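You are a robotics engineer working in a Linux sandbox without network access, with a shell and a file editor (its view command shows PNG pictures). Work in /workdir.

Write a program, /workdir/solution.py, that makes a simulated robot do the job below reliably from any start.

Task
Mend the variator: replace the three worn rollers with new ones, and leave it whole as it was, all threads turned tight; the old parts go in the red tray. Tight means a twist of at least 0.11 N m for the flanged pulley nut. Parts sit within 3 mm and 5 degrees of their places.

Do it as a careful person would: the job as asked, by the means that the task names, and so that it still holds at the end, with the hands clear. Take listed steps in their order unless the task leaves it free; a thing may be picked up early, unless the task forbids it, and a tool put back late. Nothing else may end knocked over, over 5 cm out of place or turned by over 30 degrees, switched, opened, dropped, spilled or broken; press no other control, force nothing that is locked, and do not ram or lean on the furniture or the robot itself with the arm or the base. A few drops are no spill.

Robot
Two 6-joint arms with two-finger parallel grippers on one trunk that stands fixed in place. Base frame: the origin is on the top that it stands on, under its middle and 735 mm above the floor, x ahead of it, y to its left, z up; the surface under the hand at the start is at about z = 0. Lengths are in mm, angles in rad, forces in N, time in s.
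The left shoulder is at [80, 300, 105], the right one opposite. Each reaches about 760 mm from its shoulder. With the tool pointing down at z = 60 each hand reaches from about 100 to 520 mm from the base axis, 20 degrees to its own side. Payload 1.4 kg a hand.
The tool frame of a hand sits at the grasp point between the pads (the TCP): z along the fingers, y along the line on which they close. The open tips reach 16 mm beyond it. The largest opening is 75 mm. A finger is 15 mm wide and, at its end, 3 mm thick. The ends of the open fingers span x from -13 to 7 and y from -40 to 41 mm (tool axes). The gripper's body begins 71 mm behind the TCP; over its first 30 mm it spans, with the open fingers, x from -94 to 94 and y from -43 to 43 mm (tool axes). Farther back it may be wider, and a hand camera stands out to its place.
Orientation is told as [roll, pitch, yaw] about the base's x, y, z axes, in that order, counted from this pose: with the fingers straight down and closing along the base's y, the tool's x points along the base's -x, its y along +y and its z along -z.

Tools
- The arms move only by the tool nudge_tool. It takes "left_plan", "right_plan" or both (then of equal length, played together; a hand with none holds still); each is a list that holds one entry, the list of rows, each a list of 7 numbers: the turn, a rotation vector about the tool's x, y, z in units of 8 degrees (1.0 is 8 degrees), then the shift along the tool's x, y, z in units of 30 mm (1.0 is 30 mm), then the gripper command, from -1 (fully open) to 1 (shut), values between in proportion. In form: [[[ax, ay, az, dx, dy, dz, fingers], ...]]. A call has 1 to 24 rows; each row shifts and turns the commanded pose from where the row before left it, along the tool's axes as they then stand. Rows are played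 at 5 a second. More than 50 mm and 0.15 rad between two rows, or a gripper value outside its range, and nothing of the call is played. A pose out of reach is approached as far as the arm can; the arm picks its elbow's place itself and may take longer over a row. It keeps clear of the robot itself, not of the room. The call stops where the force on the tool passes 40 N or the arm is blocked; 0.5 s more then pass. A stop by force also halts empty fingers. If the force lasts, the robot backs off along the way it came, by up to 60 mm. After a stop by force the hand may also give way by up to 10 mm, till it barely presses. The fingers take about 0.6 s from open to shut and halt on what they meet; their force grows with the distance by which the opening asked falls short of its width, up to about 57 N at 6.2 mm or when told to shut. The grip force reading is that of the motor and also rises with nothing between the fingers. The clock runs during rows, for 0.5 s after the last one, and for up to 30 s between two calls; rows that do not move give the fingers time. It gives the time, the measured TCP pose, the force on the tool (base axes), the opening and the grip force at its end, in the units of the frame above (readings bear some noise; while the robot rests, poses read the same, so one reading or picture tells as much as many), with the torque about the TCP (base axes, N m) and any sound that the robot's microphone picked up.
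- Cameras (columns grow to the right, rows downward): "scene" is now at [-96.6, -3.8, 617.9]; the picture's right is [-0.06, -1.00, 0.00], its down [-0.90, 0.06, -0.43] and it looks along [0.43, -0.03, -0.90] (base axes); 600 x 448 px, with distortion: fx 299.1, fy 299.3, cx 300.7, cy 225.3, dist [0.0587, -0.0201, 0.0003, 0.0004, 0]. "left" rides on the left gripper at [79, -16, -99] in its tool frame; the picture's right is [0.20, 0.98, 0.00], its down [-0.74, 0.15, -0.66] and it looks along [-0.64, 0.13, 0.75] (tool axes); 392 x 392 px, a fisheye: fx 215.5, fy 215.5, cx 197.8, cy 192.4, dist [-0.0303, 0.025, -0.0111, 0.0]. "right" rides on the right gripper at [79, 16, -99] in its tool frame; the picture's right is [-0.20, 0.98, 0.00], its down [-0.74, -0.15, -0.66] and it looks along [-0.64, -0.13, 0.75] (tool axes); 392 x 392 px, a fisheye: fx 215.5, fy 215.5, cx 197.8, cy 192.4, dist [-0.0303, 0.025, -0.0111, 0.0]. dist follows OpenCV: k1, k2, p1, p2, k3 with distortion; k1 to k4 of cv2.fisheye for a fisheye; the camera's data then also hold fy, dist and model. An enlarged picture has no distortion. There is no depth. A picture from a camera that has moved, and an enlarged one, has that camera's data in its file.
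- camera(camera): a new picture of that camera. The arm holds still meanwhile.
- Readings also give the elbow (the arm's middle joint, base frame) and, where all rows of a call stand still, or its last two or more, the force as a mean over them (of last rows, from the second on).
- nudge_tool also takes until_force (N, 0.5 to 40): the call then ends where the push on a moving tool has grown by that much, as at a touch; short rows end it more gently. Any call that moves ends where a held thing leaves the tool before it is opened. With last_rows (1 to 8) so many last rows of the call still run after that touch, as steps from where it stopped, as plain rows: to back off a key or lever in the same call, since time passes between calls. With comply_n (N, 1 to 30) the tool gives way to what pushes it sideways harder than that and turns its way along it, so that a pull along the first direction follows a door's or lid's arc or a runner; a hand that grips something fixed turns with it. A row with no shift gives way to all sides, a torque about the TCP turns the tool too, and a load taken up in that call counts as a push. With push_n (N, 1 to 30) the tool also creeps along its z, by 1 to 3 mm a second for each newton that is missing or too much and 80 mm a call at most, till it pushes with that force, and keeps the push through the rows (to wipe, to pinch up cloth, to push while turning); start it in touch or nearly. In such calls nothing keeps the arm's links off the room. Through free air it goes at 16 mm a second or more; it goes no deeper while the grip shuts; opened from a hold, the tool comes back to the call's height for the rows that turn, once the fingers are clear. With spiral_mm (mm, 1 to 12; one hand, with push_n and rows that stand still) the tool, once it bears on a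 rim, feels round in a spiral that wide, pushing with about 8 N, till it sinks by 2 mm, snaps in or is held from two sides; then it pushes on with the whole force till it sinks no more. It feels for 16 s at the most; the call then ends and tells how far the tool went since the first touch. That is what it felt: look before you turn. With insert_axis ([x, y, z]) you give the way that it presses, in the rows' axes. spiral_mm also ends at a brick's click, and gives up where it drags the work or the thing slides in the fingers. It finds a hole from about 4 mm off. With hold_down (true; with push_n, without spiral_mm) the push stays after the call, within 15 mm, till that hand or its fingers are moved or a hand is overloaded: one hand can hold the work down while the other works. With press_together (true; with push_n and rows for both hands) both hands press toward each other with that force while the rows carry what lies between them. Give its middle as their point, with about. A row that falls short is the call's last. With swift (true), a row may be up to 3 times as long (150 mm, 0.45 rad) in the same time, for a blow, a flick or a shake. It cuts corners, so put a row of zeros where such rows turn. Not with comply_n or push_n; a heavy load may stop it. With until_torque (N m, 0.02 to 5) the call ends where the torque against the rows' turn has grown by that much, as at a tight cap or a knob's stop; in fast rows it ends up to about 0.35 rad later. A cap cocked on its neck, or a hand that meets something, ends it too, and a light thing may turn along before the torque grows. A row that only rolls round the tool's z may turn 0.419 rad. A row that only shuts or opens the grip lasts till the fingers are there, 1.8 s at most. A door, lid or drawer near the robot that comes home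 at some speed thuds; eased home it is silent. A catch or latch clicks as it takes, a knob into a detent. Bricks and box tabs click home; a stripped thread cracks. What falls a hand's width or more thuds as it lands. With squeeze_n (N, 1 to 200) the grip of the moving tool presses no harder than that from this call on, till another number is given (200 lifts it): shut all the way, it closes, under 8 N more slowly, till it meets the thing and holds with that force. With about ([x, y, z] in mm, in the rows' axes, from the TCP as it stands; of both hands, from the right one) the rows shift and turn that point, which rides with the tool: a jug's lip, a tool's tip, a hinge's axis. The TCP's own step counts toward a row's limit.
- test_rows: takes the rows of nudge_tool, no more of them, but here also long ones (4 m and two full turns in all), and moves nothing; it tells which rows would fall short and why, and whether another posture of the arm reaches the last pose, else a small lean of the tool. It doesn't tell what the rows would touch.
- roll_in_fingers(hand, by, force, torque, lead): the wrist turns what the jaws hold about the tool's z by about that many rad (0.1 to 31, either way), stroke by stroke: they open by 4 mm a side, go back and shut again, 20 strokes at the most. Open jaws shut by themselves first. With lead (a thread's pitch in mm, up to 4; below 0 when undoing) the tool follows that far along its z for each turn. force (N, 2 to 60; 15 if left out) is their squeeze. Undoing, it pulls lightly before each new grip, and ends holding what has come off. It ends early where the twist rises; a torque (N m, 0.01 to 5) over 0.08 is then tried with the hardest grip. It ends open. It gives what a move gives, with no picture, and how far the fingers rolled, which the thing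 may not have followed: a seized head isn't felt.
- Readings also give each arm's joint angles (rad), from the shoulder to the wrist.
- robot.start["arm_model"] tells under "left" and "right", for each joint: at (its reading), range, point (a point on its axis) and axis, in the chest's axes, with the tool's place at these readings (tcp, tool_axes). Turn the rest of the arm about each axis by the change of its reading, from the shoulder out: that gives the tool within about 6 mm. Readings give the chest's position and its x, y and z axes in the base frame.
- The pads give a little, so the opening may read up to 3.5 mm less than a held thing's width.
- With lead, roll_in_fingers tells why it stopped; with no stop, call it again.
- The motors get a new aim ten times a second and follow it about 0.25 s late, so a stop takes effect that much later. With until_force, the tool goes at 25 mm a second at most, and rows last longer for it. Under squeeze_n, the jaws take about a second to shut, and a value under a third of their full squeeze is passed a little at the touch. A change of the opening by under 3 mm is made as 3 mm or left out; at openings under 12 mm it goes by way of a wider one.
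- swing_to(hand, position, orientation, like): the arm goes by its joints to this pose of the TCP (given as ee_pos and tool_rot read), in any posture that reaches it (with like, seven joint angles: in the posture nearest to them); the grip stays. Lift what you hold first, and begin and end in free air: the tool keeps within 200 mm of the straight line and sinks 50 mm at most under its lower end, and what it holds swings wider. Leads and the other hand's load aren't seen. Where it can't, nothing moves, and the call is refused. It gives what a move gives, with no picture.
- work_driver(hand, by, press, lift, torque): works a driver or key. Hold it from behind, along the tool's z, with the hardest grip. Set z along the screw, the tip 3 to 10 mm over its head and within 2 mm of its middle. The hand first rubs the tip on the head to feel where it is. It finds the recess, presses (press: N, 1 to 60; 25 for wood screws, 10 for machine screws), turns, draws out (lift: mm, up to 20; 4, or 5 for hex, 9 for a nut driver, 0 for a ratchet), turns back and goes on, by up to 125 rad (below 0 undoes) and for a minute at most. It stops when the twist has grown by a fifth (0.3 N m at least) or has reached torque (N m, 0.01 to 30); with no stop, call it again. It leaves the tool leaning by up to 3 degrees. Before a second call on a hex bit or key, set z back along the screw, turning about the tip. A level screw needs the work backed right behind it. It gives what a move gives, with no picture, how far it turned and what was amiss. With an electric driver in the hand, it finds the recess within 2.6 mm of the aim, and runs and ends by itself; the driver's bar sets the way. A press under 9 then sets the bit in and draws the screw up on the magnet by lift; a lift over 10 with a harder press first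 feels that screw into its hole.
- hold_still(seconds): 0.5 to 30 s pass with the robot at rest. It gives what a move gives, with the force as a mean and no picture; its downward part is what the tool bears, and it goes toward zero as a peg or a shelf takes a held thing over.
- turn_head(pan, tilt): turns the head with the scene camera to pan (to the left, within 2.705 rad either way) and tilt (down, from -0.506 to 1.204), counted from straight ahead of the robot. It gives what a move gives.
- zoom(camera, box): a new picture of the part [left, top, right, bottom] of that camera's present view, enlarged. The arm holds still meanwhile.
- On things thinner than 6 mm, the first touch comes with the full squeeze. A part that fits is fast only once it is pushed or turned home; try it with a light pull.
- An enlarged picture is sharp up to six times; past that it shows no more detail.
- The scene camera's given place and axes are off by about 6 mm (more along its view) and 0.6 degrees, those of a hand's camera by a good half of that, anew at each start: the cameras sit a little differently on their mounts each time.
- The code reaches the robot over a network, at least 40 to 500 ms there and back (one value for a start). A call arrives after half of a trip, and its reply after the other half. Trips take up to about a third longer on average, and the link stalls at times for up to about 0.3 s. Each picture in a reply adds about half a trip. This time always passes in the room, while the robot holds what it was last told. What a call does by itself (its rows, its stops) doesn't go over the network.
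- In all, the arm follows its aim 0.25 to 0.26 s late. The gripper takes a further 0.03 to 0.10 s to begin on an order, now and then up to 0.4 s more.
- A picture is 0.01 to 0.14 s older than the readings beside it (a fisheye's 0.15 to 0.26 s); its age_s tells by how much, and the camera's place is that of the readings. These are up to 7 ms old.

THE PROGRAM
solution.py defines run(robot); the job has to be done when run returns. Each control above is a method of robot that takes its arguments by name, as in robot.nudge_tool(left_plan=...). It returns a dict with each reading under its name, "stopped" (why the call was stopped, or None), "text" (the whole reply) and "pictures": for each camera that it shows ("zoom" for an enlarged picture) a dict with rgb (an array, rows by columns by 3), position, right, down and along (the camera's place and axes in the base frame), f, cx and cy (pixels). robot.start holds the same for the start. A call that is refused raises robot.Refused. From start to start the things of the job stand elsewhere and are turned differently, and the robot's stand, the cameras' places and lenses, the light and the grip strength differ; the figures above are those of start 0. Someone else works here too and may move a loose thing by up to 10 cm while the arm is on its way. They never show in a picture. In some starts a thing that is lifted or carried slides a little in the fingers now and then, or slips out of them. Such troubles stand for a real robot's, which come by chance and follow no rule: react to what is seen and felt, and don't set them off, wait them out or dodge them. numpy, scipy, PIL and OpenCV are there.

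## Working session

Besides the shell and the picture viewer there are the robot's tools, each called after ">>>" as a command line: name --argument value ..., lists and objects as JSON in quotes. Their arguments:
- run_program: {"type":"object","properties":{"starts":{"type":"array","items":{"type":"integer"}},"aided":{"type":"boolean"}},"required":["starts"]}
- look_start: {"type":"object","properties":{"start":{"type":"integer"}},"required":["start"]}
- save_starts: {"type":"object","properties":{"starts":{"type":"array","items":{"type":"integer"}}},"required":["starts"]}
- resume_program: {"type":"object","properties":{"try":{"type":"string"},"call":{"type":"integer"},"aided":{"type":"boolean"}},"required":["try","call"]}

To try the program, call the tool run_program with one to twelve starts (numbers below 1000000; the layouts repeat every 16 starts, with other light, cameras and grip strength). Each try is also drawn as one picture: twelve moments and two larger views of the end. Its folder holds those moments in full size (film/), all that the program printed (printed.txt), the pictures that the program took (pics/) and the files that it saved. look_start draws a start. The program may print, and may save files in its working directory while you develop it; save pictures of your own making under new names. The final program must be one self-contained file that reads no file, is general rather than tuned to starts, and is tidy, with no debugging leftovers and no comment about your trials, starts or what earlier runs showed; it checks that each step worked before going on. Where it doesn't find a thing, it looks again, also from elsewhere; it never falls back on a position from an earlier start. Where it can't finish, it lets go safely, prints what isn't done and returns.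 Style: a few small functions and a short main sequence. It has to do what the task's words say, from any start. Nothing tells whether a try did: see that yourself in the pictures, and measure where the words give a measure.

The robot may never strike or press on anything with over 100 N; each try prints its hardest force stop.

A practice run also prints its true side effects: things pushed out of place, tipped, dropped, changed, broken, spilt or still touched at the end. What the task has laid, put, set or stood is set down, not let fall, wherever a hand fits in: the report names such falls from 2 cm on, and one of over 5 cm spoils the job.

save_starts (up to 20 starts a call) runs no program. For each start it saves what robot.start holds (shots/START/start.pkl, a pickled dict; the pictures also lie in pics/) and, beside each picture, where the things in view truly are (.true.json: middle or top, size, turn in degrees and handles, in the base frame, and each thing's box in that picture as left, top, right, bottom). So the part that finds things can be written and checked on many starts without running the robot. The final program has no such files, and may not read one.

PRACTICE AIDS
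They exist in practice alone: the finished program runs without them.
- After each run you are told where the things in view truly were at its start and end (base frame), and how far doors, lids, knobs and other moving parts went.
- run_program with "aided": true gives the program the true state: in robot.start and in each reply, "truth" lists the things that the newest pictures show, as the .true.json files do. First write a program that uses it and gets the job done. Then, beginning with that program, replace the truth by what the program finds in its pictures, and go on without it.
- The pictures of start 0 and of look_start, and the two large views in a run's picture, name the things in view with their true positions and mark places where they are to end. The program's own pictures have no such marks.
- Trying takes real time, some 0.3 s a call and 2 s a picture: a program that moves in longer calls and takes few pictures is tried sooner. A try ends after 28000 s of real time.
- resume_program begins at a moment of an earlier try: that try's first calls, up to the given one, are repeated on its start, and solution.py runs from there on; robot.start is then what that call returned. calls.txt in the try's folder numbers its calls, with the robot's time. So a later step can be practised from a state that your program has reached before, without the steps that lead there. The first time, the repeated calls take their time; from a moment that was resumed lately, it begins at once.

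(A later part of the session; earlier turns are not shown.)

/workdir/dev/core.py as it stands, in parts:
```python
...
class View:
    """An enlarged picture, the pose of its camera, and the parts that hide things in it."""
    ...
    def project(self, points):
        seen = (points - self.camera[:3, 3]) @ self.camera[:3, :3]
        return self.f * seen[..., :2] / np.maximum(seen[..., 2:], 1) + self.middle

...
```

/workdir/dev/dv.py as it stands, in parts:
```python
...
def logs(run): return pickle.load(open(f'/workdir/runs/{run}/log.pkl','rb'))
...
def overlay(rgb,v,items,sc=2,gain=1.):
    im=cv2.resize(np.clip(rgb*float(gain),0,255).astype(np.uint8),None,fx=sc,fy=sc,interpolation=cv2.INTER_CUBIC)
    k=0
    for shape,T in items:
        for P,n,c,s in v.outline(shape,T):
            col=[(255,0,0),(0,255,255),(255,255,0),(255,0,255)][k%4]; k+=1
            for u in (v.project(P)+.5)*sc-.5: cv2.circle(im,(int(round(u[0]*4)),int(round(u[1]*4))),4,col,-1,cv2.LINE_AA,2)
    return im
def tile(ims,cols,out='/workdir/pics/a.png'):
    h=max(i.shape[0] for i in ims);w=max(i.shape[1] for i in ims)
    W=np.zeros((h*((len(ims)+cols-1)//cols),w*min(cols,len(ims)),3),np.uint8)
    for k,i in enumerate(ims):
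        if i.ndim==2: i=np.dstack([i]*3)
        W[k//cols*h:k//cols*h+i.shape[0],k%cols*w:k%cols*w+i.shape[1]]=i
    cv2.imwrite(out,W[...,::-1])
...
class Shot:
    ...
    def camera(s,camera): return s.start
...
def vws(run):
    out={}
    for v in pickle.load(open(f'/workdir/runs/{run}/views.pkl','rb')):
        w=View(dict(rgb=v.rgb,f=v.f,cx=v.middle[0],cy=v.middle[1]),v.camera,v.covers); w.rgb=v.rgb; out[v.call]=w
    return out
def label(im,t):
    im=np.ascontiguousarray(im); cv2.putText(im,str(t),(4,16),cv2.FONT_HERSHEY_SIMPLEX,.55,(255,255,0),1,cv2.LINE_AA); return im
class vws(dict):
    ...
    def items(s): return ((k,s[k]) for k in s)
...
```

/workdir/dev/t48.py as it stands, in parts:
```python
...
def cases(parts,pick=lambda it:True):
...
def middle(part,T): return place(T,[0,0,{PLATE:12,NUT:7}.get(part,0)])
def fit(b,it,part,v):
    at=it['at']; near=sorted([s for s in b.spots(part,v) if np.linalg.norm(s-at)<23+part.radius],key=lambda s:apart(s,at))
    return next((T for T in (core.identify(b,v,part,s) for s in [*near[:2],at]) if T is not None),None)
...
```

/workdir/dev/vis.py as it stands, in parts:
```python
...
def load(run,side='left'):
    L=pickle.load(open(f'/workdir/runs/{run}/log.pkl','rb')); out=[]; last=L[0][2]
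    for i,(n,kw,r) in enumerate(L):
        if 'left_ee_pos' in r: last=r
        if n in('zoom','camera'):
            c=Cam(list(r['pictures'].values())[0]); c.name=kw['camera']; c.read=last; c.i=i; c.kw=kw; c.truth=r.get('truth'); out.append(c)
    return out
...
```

>>> run_program --starts '[210,212,213,216,218,219]' --aided true

```text
start 210: the program ran to its end; ended at 811 s after 404 calls; force stops 0; side effects: none; picture: runs/045_start210/film.png
truly, at the start (base frame, mm): finned sheave middle [275.0, -20.0, 33.0], turned -90.0 degrees; sliding sheave middle [275.0, -20.0, 67.0], turned -90.0 degrees; green roller middle [358.0, 122.0, 20.0], turned -140.0 degrees; green roller middle [121.0, 27.0, 10.0], turned -85.0 degrees; green roller middle [422.0, 55.0, 10.0], turned -131.0 degrees; dark ramp plate middle [274.0, -20.0, 89.0], turned -90.0 degrees; flanged pulley nut middle [275.0, -20.0, 108.0], turned -90.0 degrees; red tray top [245.0, -203.0, 4.0], turned -118.0 degrees; red plug boot middle [362.0, 310.0, 40.0], turned 0.0 degrees; new spark plug middle [360.0, 260.0, 39.0], turned -90.0 degrees; tall head nut middle [370.0, 360.0, 32.0], turned -90.0 degrees; tall head nut middle [325.0, 360.0, 32.0], turned -90.0 degrees; thick head washer middle [285.0, 310.0, 27.0], turned -90.0 degrees; tall head nut middle [370.0, 410.0, 32.0], turned -90.0 degrees; thick head washer middle [285.0, 260.0, 27.0], turned -90.0 degrees; wooden peg board middle [300.0, 335.0, 15.0], turned -90.0 degrees
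truly, at the end (base frame, mm): finned sheave middle [275.0, -20.0, 33.0], turned -90.0 degrees; steel boss middle [275.0, -20.0, 65.0], turned -92.0 degrees; sliding sheave middle [276.0, -20.0, 67.0], turned -96.0 degrees; green roller middle [358.0, 122.0, 20.0], turned -140.0 degrees; green roller middle [299.0, -38.0, 70.0], turned -36.0 degrees; green roller middle [121.0, 27.0, 10.0], turned -85.0 degrees; green roller middle [279.0, 9.0, 70.0], turned 84.0 degrees; green roller middle [422.0, 55.0, 10.0], turned -131.0 degrees; green roller middle [248.0, -32.0, 70.0], turned -156.0 degrees; dark ramp plate middle [128.0, -97.0, 12.0], turned 10.0 degrees; flanged pulley nut middle [251.0, -321.0, 7.0], turned -98.0 degrees; worn roller middle [261.0, -225.0, 14.0], turned -144.0 degrees; worn roller middle [313.0, -23.0, 74.0], turned 46.0 degrees; worn roller middle [237.0, -198.0, 14.0], turned 30.0 degrees; red tray top [245.0, -203.0, 4.0], turned -118.0 degrees; red plug boot middle [362.0, 310.0, 40.0], turned 0.0 degrees
A try failed: the worn roller slipped out of the right hand.
A try failed: the right fingers shut to 0.0 mm, not 14.4.
A try failed: the left hand did not get where it should.
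A try failed: the right fingers shut to 0.0 mm, not 14.4.
A try failed: the right fingers shut to 18.4 mm, not 14.4.
A try failed: the right camera does not show the worn roller where it should be.
A try failed: the right camera does not show the worn roller where it should be.
A try failed: the worn roller slipped out of the right hand.
A try failed: the right camera does not show the worn roller where it should be.
A try failed: the right camera does not show the worn roller where it should be.
Stopped: too many tries failed. Not done: lay the worn rollers in the tray, put the new rollers in.

start 212: the program ran to its end; ended at 923 s after 374 calls; force stops 1, the hardest at 40 N; side effects: none; picture: runs/045_start212/film.png
truly, at the start (base frame, mm): finned sheave middle [275.0, -20.0, 33.0], turned -90.0 degrees; sliding sheave middle [275.0, -20.0, 67.0], turned -90.0 degrees; green roller middle [379.0, -39.0, 10.0], turned -71.0 degrees; green roller middle [167.0, 210.0, 10.0], turned -16.0 degrees; green roller middle [130.0, 35.0, 10.0], turned -37.0 degrees; dark ramp plate middle [274.0, -20.0, 89.0], turned -90.0 degrees; flanged pulley nut middle [275.0, -20.0, 108.0], turned -90.0 degrees; red tray top [324.0, -192.0, 4.0], turned -110.0 degrees; red plug boot middle [362.0, 310.0, 40.0], turned 0.0 degrees; new spark plug middle [360.0, 260.0, 39.0], turned -90.0 degrees; tall head nut middle [370.0, 360.0, 32.0], turned -90.0 degrees; tall head nut middle [325.0, 360.0, 32.0], turned -90.0 degrees; thick head washer middle [285.0, 310.0, 27.0], turned -90.0 degrees; tall head nut middle [370.0, 410.0, 32.0], turned -90.0 degrees; thick head washer middle [285.0, 260.0, 27.0], turned -90.0 degrees; wooden peg board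 middle [300.0, 335.0, 15.0], turned -90.0 degrees
truly, at the end (base frame, mm): finned sheave middle [275.0, -20.0, 33.0], turned -90.0 degrees; steel boss middle [275.0, -20.0, 65.0], turned -87.0 degrees; sliding sheave middle [274.0, -21.0, 67.0], turned -92.0 degrees; green roller middle [379.0, -39.0, 10.0], turned -71.0 degrees; green roller middle [298.0, -36.0, 70.0], turned -32.0 degrees; green roller middle [167.0, 210.0, 10.0], turned -16.0 degrees; green roller middle [275.0, 9.0, 70.0], turned 88.0 degrees; green roller middle [130.0, 35.0, 10.0], turned -37.0 degrees; green roller middle [249.0, -34.0, 70.0], turned -151.0 degrees; dark ramp plate middle [127.0, -85.0, 12.0], turned -143.0 degrees; flanged pulley nut middle [282.0, -290.0, 7.0], turned -88.0 degrees; worn roller middle [273.0, -50.0, 70.0], turned -92.0 degrees; worn roller middle [128.0, 127.0, 10.0], turned 20.0 degrees; worn roller middle [250.0, -5.0, 70.0], turned 147.0 degrees; red tray top [324.0, -192.0, 4.0], turned -110.0 degrees; red plug boot middle [362.0, 310.0, 40.0], turned 0.0 degrees
A try failed: the worn roller slipped out of the right hand.
A try failed: the left fingers shut to 0.3 mm, not 21.7.
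A try failed: the left camera does not show the worn roller where it should be.
A try failed: the right camera does not show the worn roller where it should be.
A try failed: the right camera does not show the worn roller where it should be.
A try failed: the right camera does not show the worn roller where it should be.
A try failed: the right camera does not show the worn roller where it should be.
A try failed: the right camera does not show the worn roller where it should be.
A try failed: the right camera does not show the worn roller where it should be.
A try failed: the right camera does not show the worn roller where it should be.
Stopped: too many tries failed. Not done: lay the worn rollers in the tray, put the new rollers in.

start 213: the program ran to its end; ended at 872 s after 436 calls; force stops 0; side effects: none; picture: runs/045_start213/film.png
truly, at the start (base frame, mm): finned sheave middle [275.0, -20.0, 33.0], turned -90.0 degrees; sliding sheave middle [275.0, -20.0, 67.0], turned -90.0 degrees; green roller middle [354.0, -117.0, 10.0], turned 31.0 degrees; green roller middle [149.0, 170.0, 20.0], turned -71.0 degrees; green roller middle [318.0, 163.0, 10.0], turned 162.0 degrees; dark ramp plate middle [274.0, -20.0, 89.0], turned -90.0 degrees; flanged pulley nut middle [275.0, -20.0, 108.0], turned -90.0 degrees; red tray top [294.0, -213.0, 4.0], turned -89.0 degrees; red plug boot middle [362.0, 310.0, 40.0], turned 0.0 degrees; new spark plug middle [360.0, 260.0, 39.0], turned -90.0 degrees; tall head nut middle [370.0, 360.0, 32.0], turned -90.0 degrees; tall head nut middle [325.0, 360.0, 32.0], turned -90.0 degrees; tall head nut middle [370.0, 410.0, 32.0], turned -90.0 degrees; thick head washer middle [285.0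, 310.0, 27.0], turned -90.0 degrees; thick head washer middle [285.0, 260.0, 27.0], turned -90.0 degrees; wooden peg board middle [300.0, 335.0, 15.0], turned -90.0 degrees
truly, at the end (base frame, mm): finned sheave middle [275.0, -20.0, 33.0], turned -90.0 degrees; steel boss middle [275.0, -21.0, 65.0], turned -89.0 degrees; sliding sheave middle [275.0, -21.0, 67.0], turned -88.0 degrees; green roller middle [301.0, -5.0, 70.0], turned -148.0 degrees; green roller middle [302.0, -35.0, 70.0], turned -29.0 degrees; green roller middle [149.0, 170.0, 20.0], turned -71.0 degrees; green roller middle [275.0, 9.0, 70.0], turned 92.0 degrees; green roller middle [249.0, -7.0, 70.0], turned 151.0 degrees; green roller middle [251.0, -36.0, 70.0], turned -148.0 degrees; dark ramp plate middle [129.0, -95.0, 12.0], turned 10.0 degrees; flanged pulley nut middle [287.0, -319.0, 7.0], turned -96.0 degrees; worn roller middle [274.0, -51.0, 73.0], turned -76.0 degrees; worn roller middle [276.0, -219.0, 14.0], turned 20.0 degrees; worn roller middle [311.0, -205.0, 14.0], turned 32.0 degrees; red tray top [294.0, -213.0, 4.0], turned -89.0 degrees; red plug boot middle [362.0, 310.0, 40.0], turned 0.0 degrees
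A try failed: the worn roller slipped out of the right hand.
A try failed: the right fingers shut to 0.0 mm, not 14.4.
A try failed: the worn roller slipped out of the right hand.
A try failed: the new roller slipped out of the right hand.
A try failed: the new roller slipped out of the left hand.
A try failed: a channel is out of reach.
A try failed: a channel is out of reach.
A try failed: a channel is out of reach.
A try failed: a channel is out of reach.
A try failed: a channel is out of reach.
A try failed: a channel is out of reach.
A try failed: a channel is out of reach.
A try failed: a channel is out of reach.
Stopped: too many tries failed. Not done: put the new rollers in.

start 216: the program ran to its end; ended at 950 s after 480 calls; force stops 0; side effects: none; picture: runs/045_start216/film.png
truly, at the start (base frame, mm): finned sheave middle [275.0, -120.0, 33.0], turned -90.0 degrees; sliding sheave middle [275.0, -120.0, 67.0], turned -90.0 degrees; green roller middle [141.0, -72.0, 10.0], turned 62.0 degrees; green roller middle [114.0, 107.0, 10.0], turned 85.0 degrees; green roller middle [380.0, 7.0, 10.0], turned -154.0 degrees; dark ramp plate middle [274.0, -120.0, 89.0], turned -90.0 degrees; flanged pulley nut middle [275.0, -120.0, 108.0], turned -90.0 degrees; worn roller middle [275.0, -149.0, 70.0], turned -90.0 degrees; red tray top [302.0, -310.0, 4.0], turned -116.0 degrees; tall head nut middle [370.0, 310.0, 32.0], turned -90.0 degrees; tall head nut middle [370.0, 260.0, 32.0], turned -90.0 degrees; tall head nut middle [325.0, 310.0, 32.0], turned -90.0 degrees; tall head nut middle [325.0, 260.0, 32.0], turned -90.0 degrees; red plug boot middle [362.0, 210.0, 40.0], turned 0.0 degrees; thick head washer middle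 [285.0, 310.0, 27.0], turned -90.0 degrees; thick head washer middle [285.0, 260.0, 27.0], turned -90.0 degrees
truly, at the end (base frame, mm): finned sheave middle [275.0, -120.0, 33.0], turned -90.0 degrees; steel boss middle [275.0, -120.0, 65.0], turned -90.0 degrees; sliding sheave middle [275.0, -120.0, 67.0], turned -91.0 degrees; green roller middle [300.0, -105.0, 70.0], turned -151.0 degrees; green roller middle [301.0, -135.0, 70.0], turned -31.0 degrees; green roller middle [249.0, -105.0, 70.0], turned 149.0 degrees; green roller middle [275.0, -90.0, 70.0], turned 89.0 degrees; green roller middle [275.0, -150.0, 70.0], turned -92.0 degrees; green roller middle [249.0, -134.0, 70.0], turned -151.0 degrees; dark ramp plate middle [55.0, -119.0, 12.0], turned 2.0 degrees; flanged pulley nut middle [367.0, -227.0, 7.0], turned 164.0 degrees; worn roller middle [316.0, -340.0, 14.0], turned -49.0 degrees; worn roller middle [298.0, -309.0, 14.0], turned -2.0 degrees; worn roller middle [330.0, -307.0, 14.0], turned 178.0 degrees; red tray top [302.0, -310.0, 4.0], turned -116.0 degrees; tall head nut middle [370.0, 310.0, 32.0], turned -90.0 degrees
A try failed: the worn roller slipped out of the right hand.
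A try failed: the worn roller slipped out of the right hand.
A try failed: the right camera does not show the worn roller where it should be.
A try failed: the new roller slipped out of the right hand.
A try failed: the new roller slipped out of the left hand.
A try failed: the left hand did not get where it should.
A try failed: the left hand did not get where it should.
The variator is mended.

start 218: the program ran to its end; ended at 735 s after 404 calls; force stops 0; side effects: none; picture: runs/045_start218/film.png
truly, at the start (base frame, mm): finned sheave middle [275.0, 30.0, 33.0], turned -90.0 degrees; sliding sheave middle [275.0, 30.0, 67.0], turned -90.0 degrees; green roller middle [158.0, 59.0, 10.0], turned 0.0 degrees; green roller middle [145.0, -33.0, 10.0], turned -20.0 degrees; green roller middle [151.0, 107.0, 10.0], turned 2.0 degrees; dark ramp plate middle [274.0, 30.0, 89.0], turned -90.0 degrees; flanged pulley nut middle [275.0, 30.0, 108.0], turned -90.0 degrees; red tray top [245.0, -122.0, 4.0], turned -97.0 degrees; new spark plug middle [360.0, 310.0, 39.0], turned -90.0 degrees; red plug boot middle [362.0, 360.0, 40.0], turned 0.0 degrees; thick head washer middle [285.0, 310.0, 27.0], turned -90.0 degrees; tall head nut middle [370.0, 410.0, 32.0], turned -90.0 degrees; thick head washer middle [285.0, 360.0, 27.0], turned -90.0 degrees; tall head nut middle [325.0, 410.0, 32.0], turned -90.0 degrees; wooden peg board middle [300.0, 385.0, 15.0], turned -90.0 degrees; thick head washer middle [285.0, 410.0, 27.0], turned -90.0 degrees
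truly, at the end (base frame, mm): finned sheave middle [275.0, 30.0, 33.0], turned -90.0 degrees; steel boss middle [275.0, 30.0, 65.0], turned -90.0 degrees; sliding sheave middle [274.0, 30.0, 67.0], turned -89.0 degrees; green roller middle [251.0, 45.0, 74.0], turned -175.0 degrees; green roller middle [300.0, 15.0, 70.0], turned -29.0 degrees; green roller middle [275.0, 0.0, 70.0], turned -89.0 degrees; green roller middle [274.0, 60.0, 70.0], turned 91.0 degrees; green roller middle [299.0, 44.0, 70.0], turned -149.0 degrees; green roller middle [249.0, 14.0, 70.0], turned -149.0 degrees; dark ramp plate middle [54.0, 121.0, 12.0], turned -165.0 degrees; flanged pulley nut middle [292.0, 266.0, 7.0], turned -64.0 degrees; worn roller middle [271.0, -110.0, 14.0], turned -137.0 degrees; worn roller middle [237.0, -123.0, 14.0], turned 47.0 degrees; worn roller middle [270.0, -139.0, 14.0], turned 39.0 degrees; red tray top [245.0, -122.0, 4.0], turned -97.0 degrees; new spark plug middle [360.0, 310.0, 39.0], turned -90.0 degrees
A try failed: the worn roller slipped out of the right hand.
A try failed: the worn roller slipped out of the right hand.
A try failed: the new roller slipped out of the left hand.
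A try failed: the new roller slipped out of the left hand.
A try failed: a channel is out of reach.
A try failed: a channel is out of reach.
A try failed: a channel is out of reach.
A try failed: a channel is out of reach.
A try failed: a channel is out of reach.
A try failed: a channel is out of reach.
A try failed: a channel is out of reach.
A try failed: a channel is out of reach.
Stopped: too many tries failed. Not done: put the new rollers in.

start 219: the program ran to its end; ended at 1055 s after 499 calls; force stops 0; side effects: none; picture: runs/045_start219/film.png
truly, at the start (base frame, mm): finned sheave middle [275.0, -20.0, 33.0], turned -90.0 degrees; sliding sheave middle [275.0, -20.0, 67.0], turned -90.0 degrees; green roller middle [146.0, -40.0, 10.0], turned 50.0 degrees; green roller middle [368.0, 55.0, 10.0], turned -156.0 degrees; green roller middle [93.0, 138.0, 10.0], turned -99.0 degrees; dark ramp plate middle [274.0, -20.0, 89.0], turned -90.0 degrees; flanged pulley nut middle [275.0, -20.0, 108.0], turned -90.0 degrees; red tray top [210.0, -217.0, 4.0], turned -108.0 degrees; red plug boot middle [362.0, 310.0, 40.0], turned 0.0 degrees; new spark plug middle [360.0, 260.0, 39.0], turned -90.0 degrees; tall head nut middle [370.0, 360.0, 32.0], turned -90.0 degrees; tall head nut middle [325.0, 360.0, 32.0], turned -90.0 degrees; thick head washer middle [285.0, 310.0, 27.0], turned -90.0 degrees; tall head nut middle [370.0, 410.0, 32.0], turned -90.0 degrees; thick head washer middle [285.0, 260.0, 27.0], turned -90.0 degrees; wooden peg board middle [300.0, 335.0, 15.0], turned -90.0 degrees
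truly, at the end (base frame, mm): finned sheave middle [275.0, -20.0, 33.0], turned -90.0 degrees; steel boss middle [275.0, -20.0, 65.0], turned -82.0 degrees; sliding sheave middle [275.0, -20.0, 67.0], turned -72.0 degrees; green roller middle [293.0, 2.0, 70.0], turned 48.0 degrees; green roller middle [303.0, -25.0, 70.0], turned -12.0 degrees; green roller middle [284.0, -47.0, 70.0], turned -71.0 degrees; green roller middle [265.0, 8.0, 70.0], turned 108.0 degrees; green roller middle [247.0, -14.0, 70.0], turned -12.0 degrees; green roller middle [255.0, -43.0, 70.0], turned -132.0 degrees; dark ramp plate middle [115.0, -107.0, 12.0], turned -148.0 degrees; flanged pulley nut middle [310.0, -288.0, 7.0], turned -87.0 degrees; worn roller middle [250.0, -207.0, 12.0], turned -12.0 degrees; worn roller middle [212.0, -222.0, 14.0], turned 69.0 degrees; worn roller middle [190.0, -196.0, 14.0], turned 80.0 degrees; red tray top [210.0, -217.0, 4.0], turned -108.0 degrees; red plug boot middle [362.0, 310.0, 40.0], turned 0.0 degrees
A try failed: the worn roller slipped out of the right hand.
A try failed: the right fingers shut to 0.0 mm, not 14.4.
A try failed: the worn roller slipped out of the right hand.
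A try failed: the worn roller slipped out of the right hand.
A try failed: the new roller slipped out of the right hand.
A try failed: the new roller slipped out of the left hand.
A try failed: the left fingers shut to 0.0 mm, not 14.4.
The variator is mended.
```

```bash
cd /workdir; f(){ grep -v "^      #\|    go \|sight #\|^> \(seek\|inspect\|look_down\|free_hands\|read_ch\|ways_in\|choose\|pick\|leave\|set_aside\)\|  seek =\|  inspect =\|allows False\|    held" runs/045_start$1/dbg.txt | sed -n '/DROP/,$p' | sed 's/ posts.*//; s/worn roller/W/; s/new roller/N/; s/Mishap//; s/ shift.*//; s/, 12\]/]/g' | cut -c1-130; }; f 212 | head -60
```

```text
DROP W [303.   7. 101.]
!!! take_out_worn_rollers ('the W slipped out of the right hand') 
> take_out_worn_rollers #179
  = {'new': [0, 2, 4], 'worn': [3, 5], 'none': [1]}
    spots W #181 [[312, -17, 76]]
    spots W #184 [[315, -18, 76], [304, -13, 76], [324, 70], [358, -34], [340, 76]]
    identify W #184 at [315. -18.  76.] -> [309.  -16.4  75.4] z [ 0.29 -0.59  0.75]
    allows True l [309. -17.  74.] [-16. -27. -84.] open 36
    spot W #196 met 0.72 at [309.7  -8.6  75.7] z [ 0.35 -0.6   0.72] yaw 22.5
    spot W #199 met 0.77 at [308.7  -7.9  74.4] z [ 0.35 -0.62  0.7 ] yaw 22.1
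   !! take the left fingers shut to 0.3 mm, not 21.7
!!! take_out_worn_rollers ('the left fingers shut to 0.3 mm, not 21.7') 
> take_out_worn_rollers #205
  = {'new': [0, 2, 4], 'worn': [3, 5], 'none': [1]}
    spots W #207 [[312, -20, 76]]
    spots W #210 [[312, -21, 76], [326, 70], [362, -36]]
    identify W #210 at [312. -21.  76.] -> [309. -21.  75.] z [ 0.26 -0.64  0.72]
    allows True l [309. -22.  73.] [-16. -38. -68.] open 33
    spot W #215 met 0.56 at [306.2 -15.2  72.6] z [ 0.28 -0.64  0.71] yaw 25.6
    spot W #217 met 0.35 None
!!! take_out_worn_rollers ('the left camera does not show the W where it should be') 
> take_out_worn_rollers #220
  = {'new': [0, 2, 4], 'worn': [3, 5], 'none': [1]}
    spots W #222 [[312, -20, 76]]
    spots W #225 [[312, -21, 76], [300, -17, 76], [324, 70], [362, -40]]
    identify W #225 at [312. -21.  76.] -> [308.4 -20.7  75.2] z [ 0.26 -0.65  0.72]
    allows True l [308. -22.  73.] [-16. -20. -68.] open 33
    spot W #230 met 0.67 at [307.1 -16.9  74.3] z [ 0.27 -0.63  0.73] yaw 22.0
    spot W #232 met 0.69 at [306.6 -13.8  75.1] z [ 0.27 -0.63  0.73] yaw 22.1
    spot W #237 met 0.84 at [307.  -15.8 108.8] z [ 0.41 -0.6   0.69] yaw 27.7
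    spot W #238 met 0.88 at [307.3 -16.4 108.3] z [ 0.41 -0.61  0.68] yaw 27.7
    allows True l [136. 120.  13.] [-0. 24. 19.] open 30.8
    spot W #242 met 0.88 at [134.8 117.4 137. ] z [ 0.94  0.34 -0.  ] yaw 109.8
    allows True l [124. 120.  13.] [ -0.  24. -70.] open 30.8
    lower False miss [-0.72 -1.76 -4.69 -0.01  0.36  0.21]
> take_out_worn_rollers #252
  = {'new': [0, 2, 4], 'worn': [3, 5], 'none': [1]}
    spots W #256 [[122, 118]]
    identify W #256 at [122. 118.  12.] -> [126.5 121.   15.3] z [ 0.3  -0.88  0.36]
    allows True r [126. 121.  17.] [  16.   12. -161.] open 28
    spot W #262 met 0.42 None
!!! take_out_worn_rollers ('the right camera does not show the W where it should be') 
> take_out_worn_rollers #265
  = {'new': [0, 2, 4], 'worn': [3, 5], 'none': [1]}
    spots W #269 [[124, 120]]
    identify W #269 at [124. 120.  12.] None
    identify W #269 at [124. 120.  12.] None
    spots W #271 [[122, 122]]
    spots W #274 [[122, 118]]
    identify W #274 at [122. 118.  12.] -> [126.3 121.4  16.4] z [ 0.28 -0.85  0.44]
    allows True l [126. 121.  12.] [  0.   0. -72.] open 33
    spot W #279 met 0.50 at [124.6 120.9  15.6] z [ 0.29 -0.87  0.41] yaw 19.4
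    spot W #281 met 0.48 at [124.  122.5  14.1] z [ 0.29 -0.89  0.37] yaw 19.0
    spot W #285 met 0.37 None
    spot W #286 met 0.34 None
    allows True l [158.  83.   5.] [ 0. 22. 21.] open 32.8
    spot W #290 met 0.39 None
    allows True l [123. 122.   5.] [  0.  22. -70.] open 32.8
    lower False miss [ 0.58 -1.52 -6.56 -0.12  0.61  0.13]
> take_out_worn_rollers #300
```

```bash
cd /workdir; f(){ grep -v "^      #\|    go \|sight #\|^> \(seek\|inspect\|look_down\|free_hands\|read_ch\|ways_in\|choose\|pick\|leave\|set_aside\|lay_in\|enter\|fetch\)\|  seek =\|  inspect =\|allows \|    held\|    spot " runs/045_start$1/dbg.txt | sed -n '/DROP/,$p' | sed 's/ posts.*//; s/worn roller/W/; s/new roller/N/; s/Mishap//; s/ shift.*//; s/, 12\]/]/g' | cut -c1-130; }; f 213 | head -64; echo; f 218 | tail -42 | head -24
```

```text
DROP W [297.   4. 103.]
!!! take_out_worn_rollers ('the W slipped out of the right hand') 
> take_out_worn_rollers #175
  = {'new': [0, 2, 4], 'worn': [1, 3, 5], 'none': []}
> grip_in_channel #176
    lower True miss [ 0.17  0.39 -1.88  0.29 -0.15  0.13]
  enter_channel = True
   !! take the right fingers shut to 0.0 mm, not 14.4
!!! take_out_worn_rollers ('the right fingers shut to 0.0 mm, not 14.4') 
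> take_out_worn_rollers #191
  = {'new': [0, 2, 4], 'worn': [3, 5], 'none': [1]}
    spots W #193 [[296, -3, 76]]
    spots W #196 [[299, -7, 76], [276, 66]]
    identify W #196 at [299.  -7.  76.] -> [302.4  -0.2  76.8] z [0.73 0.53 0.44]
> take_out_worn_rollers #219
  = {'new': [0, 2, 4], 'worn': [3, 5], 'none': [1]}
> grip_in_channel #220
    lower True miss [ 0.01 -0.64 -1.46  0.02 -0.03  0.09]
  enter_channel = True
> take_out_worn_rollers #242
  = {'new': [0, 2, 4], 'worn': [5], 'none': [1, 3]}
> grip_in_channel #243
    lower True miss [-0.15  0.62 -0.65 -0.5  -0.    0.07]
  enter_channel = True
DROP W [285. -53. 101.]
!!! take_out_worn_rollers ('the W slipped out of the right hand') 
> take_out_worn_rollers #263
  = {'new': [0, 2, 4], 'worn': [], 'none': [1, 3, 5]}
    spots W #265 [[289, -59, 76], [310, -208], [274, -222]]
    spots W #268 [[269, -31, 102], [286, -61, 76]]
    identify W #268 at [286. -61.  76.] None
    identify W #268 at [289. -59.  76.] None
    spots W #271 [[272, -226], [308, -212]]
    identify W #271 at [ 308. -212.   12.] -> [ 306.3 -211.9   20.6] z [-0.34  0.94 -0.03]
> take_out_worn_rollers #291
  = {'new': [0, 2, 4], 'worn': [], 'none': [1, 3, 5]}
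  take_out_worn_rollers = True
> put_in_new_rollers #293
  = {'new': [0, 2, 4], 'worn': [], 'none': [1, 3, 5]}
    spots N #295 [[352, -118], [316, 164], [154, 172]]
    spots N #298 [[350, -122]]
    identify N #298 at [ 350. -122.   12.] -> [ 350.8 -121.7    7.9] z [ 0.51 -0.86 -0.  ]
DROP N [296.   2. 104.]
!!! put_in_new_rollers ('the N slipped out of the right hand') 
> put_in_new_rollers #316
  = {'new': [0, 2, 4], 'worn': [], 'none': [1, 3, 5]}
    spots N #318 [[313, -16, 76], [296, -11, 76], [316, 164], [154, 172]]
    spots N #321 [[294, -16, 76], [307, -7, 76]]
    identify N #321 at [307.  -7.  76.] -> [298.5 -17.4  78.1] z [ 0.02 -0.02  1.  ]
    lower True miss [-0.52 -2.99 -2.94 -0.94 -0.2  -0.11]
  put_in_new_rollers = False
> put_in_new_rollers #349
  = {'new': [0, 2, 4], 'worn': [5], 'none': [1, 3]}
    spots N #353 [[184, -156]]
    identify N #353 at [ 184. -156.   12.] -> [ 183.8 -155.4   11.1] z [-0.09  1.    0.01]
    lower True miss [ 0.21  0.48  0.19  0.07  0.31 -0.04]
  enter_channel = True
> let_go_in_channel #370
> put_in_new_rollers #376
  = {'new': [0, 1, 2, 4], 'worn': [5], 'none': [3]}
    spots N #378 [[316, 164], [154, 172]]
    spots N #388 [[316, 166]]
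    identify N #388 at [316. 166.  12.] -> [316.  165.6   8.6] z [0.32 0.95 0.  ]
DROP N [244.  -4.  89.]

  enter_channel = True
> let_go_in_channel #327
> put_in_new_rollers #333
  = {'new': [0, 1, 2, 4], 'worn': [], 'none': [3, 5]}
    spots N #335 [[154, 58], [140, -32]]
    spots N #338 [[156, 60]]
    identify N #338 at [156.  60.  12.] -> [155.6  59.6   9.3] z [ 0.01  1.   -0.01]
DROP N [245.  44.  93.]
!!! put_in_new_rollers ('the N slipped out of the left hand') 
> put_in_new_rollers #358
  = {'new': [0, 1, 2, 4], 'worn': [3], 'none': [5]}
    spots N #360 [[140, -32]]
    spots N #363 [[142, -30]]
    identify N #363 at [142. -30.  12.] -> [141.2 -32.3  10.9] z [-0.35 -0.94  0.02]
    lower True miss [ 0.8   0.    0.69 -0.15 -0.24  0.14]
  enter_channel = True
> let_go_in_channel #383
> put_in_new_rollers #389
  = {'new': [0, 1, 2, 4, 5], 'worn': [3], 'none': []}
!!! put_in_new_rollers ('a channel is out of reach') 
> put_in_new_rollers #391
  = {'new': [0, 1, 2, 4, 5], 'worn': [3], 'none': []}
!!! put_in_new_rollers ('a channel is out of reach') 
> put_in_new_rollers #393
```

```bash
cd /workdir; rm -f pics/a.png; cat > dev/t71.py <<'E'
import sys; sys.path.insert(0,'/workdir/dev')
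from dv import *
run=sys.argv[1]; V=vws(run); L=logs(run); ims=[]
for k in map(int,sys.argv[3:]):
    v=V[k]
    ts=[t for j in range(k,k-6,-1) for t in L[j][2].get('truth',[]) if sys.argv[2] in t['name']]
    c=min((np.array(t['centre'],float) for t in ts),key=lambda c:np.linalg.norm(v.project(c)-v.size/2))
    u=v.project(c); s=v.f*24/np.linalg.norm(c-v.camera[:3,3])
    im=cv2.getRectSubPix(v.rgb,(int(2*s),int(2*s)),tuple(map(float,u)))
    ims.append(label(cv2.resize(im,(300,300),interpolation=cv2.INTER_CUBIC),f'{k} {c.round()}'))
tile(ims,4)
E
python3 dev/t71.py 045_start212 worn 184 196 199 256 262 269 274 279
```

```text
(no output)
```

View /workdir/pics/a.png

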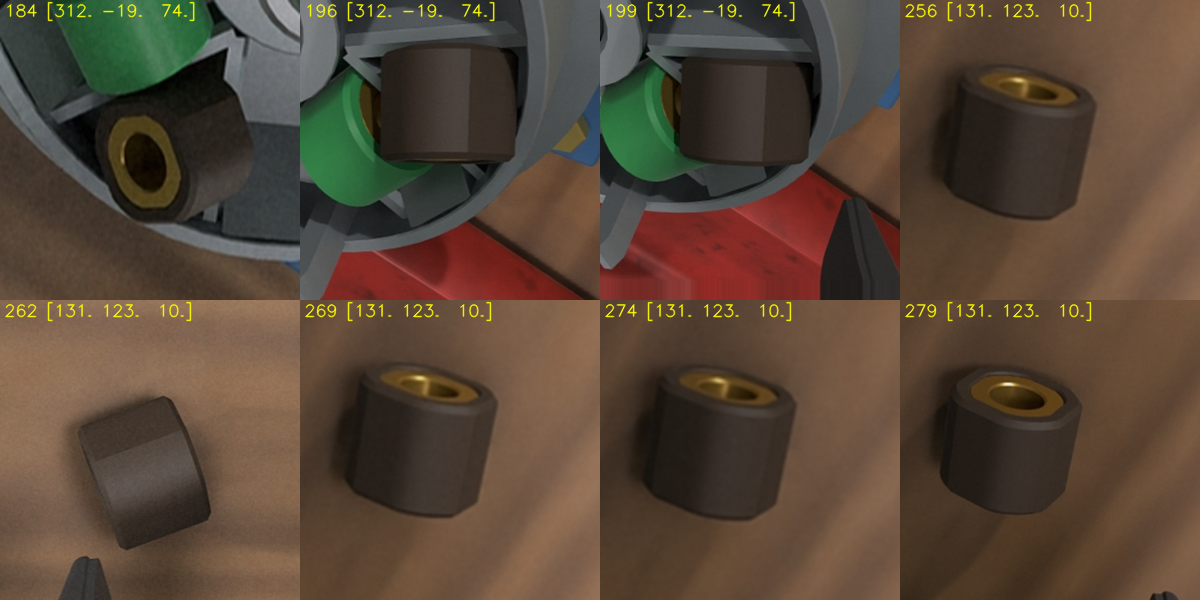

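```bash
cd /workdir; cat dev/mkset.py; cat dev/t48.py; grep -c "identify worn\|spot worn" runs/0*/dbg.txt | grep -v ":0"; python3 - <<'E'
import pickle
L=pickle.load(open('/workdir/runs/045_start212/log.pkl','rb'))
print([t for t in L[256][2]['truth'] if 'worn' in t['name']])
E
```

```text
# collects hand views in which a loose part was sought, with the truth -> set.pkl
from t34 import *
import re
N={'nut':'flanged pulley nut','ramp plate':'dark ramp plate','worn roller':'worn roller','new roller':'green roller'}
import os
S=pickle.load(open('set.pkl','rb')) if os.path.exists('set.pkl') else {}
for run in sorted(sum([glob.glob('/workdir/runs/'+p+'*') for p in sys.argv[1:]],[])):
    run=run.split('/')[-1]; L=logs(run); txt=open(f'/workdir/runs/{run}/dbg.txt').read(); V=vws(run); b=bench_of(run)
    tv=np.array([t['centre'] for t in L[0][2]['truth'] if t['name']=='finned sheave'][0]); off=(b.axis-tv)*[1,1,0]
    seen=collections.Counter(); items=[]; ch=None; wood=b.wood; posts=0; plated=True; head=None; ats=[]
    for line in txt.split('\n'):
        if m:=re.match(r'  = (\{.*\}|None) posts (\S+) wood \[(.*)\]',line):
            ch=eval(m[1]); posts=np.radians(float(m[2])); wood=np.array(m[3].split(),float); plated=ch is None
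        if m:=re.match(r'    spots (.*?) #(\d+)',line):
            if V.raw(int(m[2])).rgb.shape[1]==600: head=int(m[2])
        if m:=re.match(r'    identify (.*?) #(\d+) at \[(.*?)\]',line):
            c=int(m[2]); at=np.array(m[3].split(),float)
            if items and items[-1]['call']==c: items[-1]['at']=at; continue
            tr=[t for t in L[c][2]['truth'] if t['name']==N[m[1]] and 'centre' in t]
            t=min(tr,key=lambda t:np.linalg.norm(t['centre']+off-at),default=None)
            if t and np.linalg.norm(t['centre']+off-at)>70: t=None
            key=(m[1],tuple(np.round(at/15)) if t is None else tuple(t['centre'])); seen[key]+=1
            if seen[key]>2: continue
            items.append(dict(run=run,call=c,part=m[1],at=at,view=V.raw(c),head=head and V.raw(head),true=t and np.array(t['centre'])+off,tilt=t and t.get('tilt'),ch=ch,posts=posts,wood=wood,plated=plated))
    st={k:v for k,v in vars(b).items() if k in('variator','axis','eye','first_tones','bare','open','heights')}; st['first_tones']=st['first_tones'].astype(np.float16); st['heights']=st['heights'].astype(np.float16)
    S[run]=dict(bench=st,start={k:v for k,v in L[0][2].items() if k!='truth'},items=items); print(run,len(items),end='; ')
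pickle.dump(S,open('set.pkl','wb'))
# spots + identify on set.pkl against the truth
from dv import *
import sys,time,types,collections
def mk(v):
    w=View(dict(rgb=v.rgb,f=v.f,cx=v.middle[0],cy=v.middle[1]),v.camera,v.covers); w.rgb=v.rgb; return w
PN={p.name:p for p in (NEW,WORN,NUT,PLATE)}
def cases(parts,pick=lambda it:True):
    for run,d in pickle.load(open('/workdir/dev/set.pkl','rb')).items():
        for it in d['items']:
            if it['part'] in parts and pick(it):
                b=Bench.__new__(Bench); vars(b).update(d['bench']); b.heights=b.heights.astype(float); rob=types.SimpleNamespace(start=d['start'])
                b.hands=[Hand(rob,s) for s in('left','right')]; b.main=min(b.hands,key=lambda hand: apart(hand.pivots[0], b.axis)); b.takers=b.hands; b.tried=[]; b.turn=0
                b.wood,b.posts,b.laid=it['wood'],it['posts'],{}; b.plated=it['plated'] and it['part']=='nut'
                b.seated=[b.channel(k)@LYING for k in it['ch']['new']+it['ch']['worn']] if it['ch'] and not b.plated else []
                yield b,it,PN[it['part']],mk(it['view'])
def middle(part,T): return place(T,[0,0,{PLATE:12,NUT:7}.get(part,0)])
def fit(b,it,part,v):
    at=it['at']; near=sorted([s for s in b.spots(part,v) if np.linalg.norm(s-at)<23+part.radius],key=lambda s:apart(s,at))
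    return next((T for T in (core.identify(b,v,part,s) for s in [*near[:2],at]) if T is not None),None)
def test(parts,pick=lambda it:True,show=True):
    ims=[]; R=collections.Counter(); t0=time.time()
    for b,it,part,v in cases(parts,pick):
        T=fit(b,it,part,v)
        if T is not None:
            tilt=np.degrees(np.arccos(T[2,2].clip(-1,1))); met=v.fit(part.shape,T,spread(*[.1]*3,*[.003]*3),reaches=(2,))[2]
        if it['true'] is None: k='none' if T is None else 'FALSE'
        elif T is None: k='MISS'
        else:
            d=middle(part,T)-it['true']; e=abs(tilt-it['tilt']) if part.period else 0
            k='ok' if np.linalg.norm(d)<7+part.radius/7 and e<9 else 'WRONG'
        R[part.name,k]+=1
        if k.isupper():
            print(k,it['run'],it['call'],part.name,None if it['true'] is None else (it['true'].round(),it['tilt']),*([] if T is None else [middle(part,T).round(),round(tilt),'met %.2f'%met]))
            ims.append(label(overlay(v.rgb,v,[] if T is None else [(part.shape,T)],1,1.3),f"{it['run'][-2:]}:{it['call']}"))
    print(dict(R),'%.0fs'%(time.time()-t0))
    if ims and show: tile(ims[:12],4)
if __name__=='__main__': test(sys.argv[1].split(','))
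runs/021_start11/dbg.txt:10
runs/023_start13/dbg.txt:6
runs/023_start16/dbg.txt:4
runs/023_start19/dbg.txt:11
runs/023_start22/dbg.txt:4
runs/023_start24/dbg.txt:16
runs/034_start48/dbg.txt:29
runs/034_start49/dbg.txt:87
runs/034_start50/dbg.txt:50
runs/034_start51/dbg.txt:59
runs/034_start52/dbg.txt:40
runs/034_start53/dbg.txt:11
runs/044_start204/dbg.txt:19
runs/045_start210/dbg.txt:24
runs/045_start212/dbg.txt:37
runs/045_start213/dbg.txt:10
runs/045_start216/dbg.txt:12
runs/045_start219/dbg.txt:12
[{'name': 'worn roller', 'centre': [131.0, 123.0, 10.0], 'size': [20.0, 15.0, 20.0], 'yaw': 21.0, 'tilt': 167, 'foot_top_z': [-2.0, 22.0]}]
```

```bash
cd /workdir/dev; sed -i "s/tilt=t and t.get('tilt'),/tilt=t and t.get('tilt'),yaw=t and t.get('yaw'),/" mkset.py; python3 mkset.py 044_start204 045_ 2>&1 | tail -3; cat > t72.py <<'E'
from t48 import *
def test2(name='worn roller',quiet=False):
    R=collections.defaultdict(list); t0=time.time()
    for b,it,part,v in cases([name]):
        T=fit(b,it,part,v)
        if it['true'] is None:
            R['false'].append([T is not None]*3); continue
        z=it['true'][2]; kind='cup' if z>55 else 'lie' if abs(z-10)<.6 else 'stand' if z<8.6 else 'other'
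        if T is None: R[kind].append([1,np.nan,np.nan]); 
        else:
            tilt=np.degrees(np.arccos(abs(T[2,2]).clip(0,1))); e={'lie':90-tilt,'stand':tilt}.get(kind,0)
            R[kind].append([0,T[2,3]-z,e])
        if not quiet and (T is None or abs(R[kind][-1][1])>4 or R[kind][-1][2]>8): print(' ',it['run'],it['call'],kind,it['true'].round(),np.round(R[kind][-1],1))
    for k,r in R.items():
        r=np.array(r,float); print(k,len(r),'miss',int(r[:,0].sum()),'dz mean %.1f rms %.1f'%(np.nanmean(r[:,1]),np.sqrt(np.nanmean(r[:,1]**2))),'tilt>8:',int((r[:,2]>8).sum()))
    print('%.0fs'%(time.time()-t0))
if __name__=='__main__': test2(sys.argv[1])
E
python3 t72.py "worn roller" 2>&1 | tail -60
```

```text
044_start204 12; 045_start210 9; 045_start212 9; 045_start213 9; 045_start216 10; 045_start218 6; 045_start219 10;   023_start13 231 lie [371. -61.  10.] [0.  4.3 2.9]
  023_start19 250 other [ 274. -131.   14.] [ 1. nan nan]
  023_start19 253 cup [273.  -1.  70.] [ 1. nan nan]
  023_start22 172 lie [ 289. -120.   10.] [0.  5.1 0.1]
  023_start24 173 cup [ 251. -151.   77.] [0.  4.6 0. ]
  044_start204 197 cup [249.  43.  70.] [0.  4.7 0. ]
  044_start204 214 cup [249.  46.  70.] [ 0. 14.  0.]
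  044_start204 232 cup [248.  48.  70.] [0. 6. 0.]
  044_start204 246 cup [248.  48.  70.] [ 0.  12.5  0. ]
  045_start210 247 cup [249.  -6.  74.] [0.  8.8 0. ]
  045_start210 386 cup [310. -25.  74.] [0.  4.8 0. ]
  045_start212 184 cup [310. -17.  74.] [0. 5. 0.]
  045_start212 269 lie [129. 125.  10.] [ 1. nan nan]
  045_start212 304 lie [126. 129.  10.] [ 0.  -5.2  0.1]
  045_start212 316 lie [126. 129.  10.] [ 1. nan nan]
  045_start213 268 cup [285. -59.  80.] [0.  7.5 0. ]
  045_start213 271 other [ 310. -206.   14.] [0.  6.6 0. ]
  045_start216 219 stand [237. -32.   8.] [0.  6.1 1.2]
  045_start216 272 lie [159. 124.  10.] [ 0.  -1.2 24.6]
  045_start219 222 other [ 208. -214.   14.] [0.  9.5 0. ]
false 11 miss 0 dz mean 0.0 rms 0.0 tilt>8: 0
lie 12 miss 2 dz mean 0.4 rms 3.1 tilt>8: 1
other 3 miss 1 dz mean 8.1 rms 8.2 tilt>8: 0
cup 18 miss 1 dz mean 3.9 rms 6.2 tilt>8: 0
stand 1 miss 0 dz mean 6.1 rms 6.1 tilt>8: 0
34s
```

```bash
cd /workdir/dev; cat > t73.py <<'E'
import t48,t72
from t72 import *
mk0=t48.mk
for k in (1,2,3):
    def mk(v,k=k):
        rgb=cv2.resize(v.rgb,None,fx=1/k,fy=1/k,interpolation=cv2.INTER_AREA); s=rgb.shape[1]/v.rgb.shape[1]
        w=View(dict(rgb=rgb,f=v.f*s,cx=(v.middle[0]+.5)*s-.5,cy=(v.middle[1]+.5)*s-.5),v.camera,v.covers); w.rgb=rgb; return w
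    t48.mk=mk; print('== k',k); test2(quiet=True)
E
python3 t73.py 2>&1 | tail -30; cd ..; rm -f pics/a.png; python3 - <<'E'
import sys; sys.path.insert(0,'/workdir/dev')
from t48 import *
ims=[]
for b,it,part,v in cases(['worn roller'],lambda it:it['true'] is not None and it['run'][:3] in('045','044')):
    T=fit(b,it,part,v); c=it['true']; u=(v.project(c)+.5)*2-.5; s=2*v.f*22/np.linalg.norm(c-v.camera[:3,3])
    im=overlay(v.rgb,v,[] if T is None else [(part.shape,T)],2,1.5)
    im=cv2.getRectSubPix(im,(int(2*s),int(2*s)),tuple(map(float,u)))
    ims.append(label(cv2.resize(im,(230,230),interpolation=cv2.INTER_AREA),f"{it['run'][-3:]}:{it['call']} z{c[2]:.0f}>{'-' if T is None else round(T[2,3])}"))
tile(ims[:30],6)
E
```

```text
== k 1
false 11 miss 0 dz mean 0.0 rms 0.0 tilt>8: 0
lie 12 miss 2 dz mean 0.4 rms 3.1 tilt>8: 1
other 3 miss 1 dz mean 8.1 rms 8.2 tilt>8: 0
cup 18 miss 1 dz mean 3.9 rms 6.2 tilt>8: 0
stand 1 miss 0 dz mean 6.1 rms 6.1 tilt>8: 0
32s
== k 2
false 11 miss 1 dz mean 0.1 rms 0.3 tilt>8: 0
lie 12 miss 0 dz mean 0.6 rms 3.0 tilt>8: 1
other 3 miss 1 dz mean 5.5 rms 5.8 tilt>8: 0
cup 18 miss 1 dz mean 3.0 rms 6.1 tilt>8: 0
stand 1 miss 0 dz mean 5.7 rms 5.7 tilt>8: 0
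17s
== k 3
false 11 miss 1 dz mean 0.1 rms 0.3 tilt>8: 0
lie 12 miss 0 dz mean 1.1 rms 2.3 tilt>8: 1
other 3 miss 1 dz mean 1.7 rms 2.2 tilt>8: 0
cup 18 miss 1 dz mean 2.6 rms 5.1 tilt>8: 0
stand 1 miss 0 dz mean 3.4 rms 3.4 tilt>8: 0
15s
```

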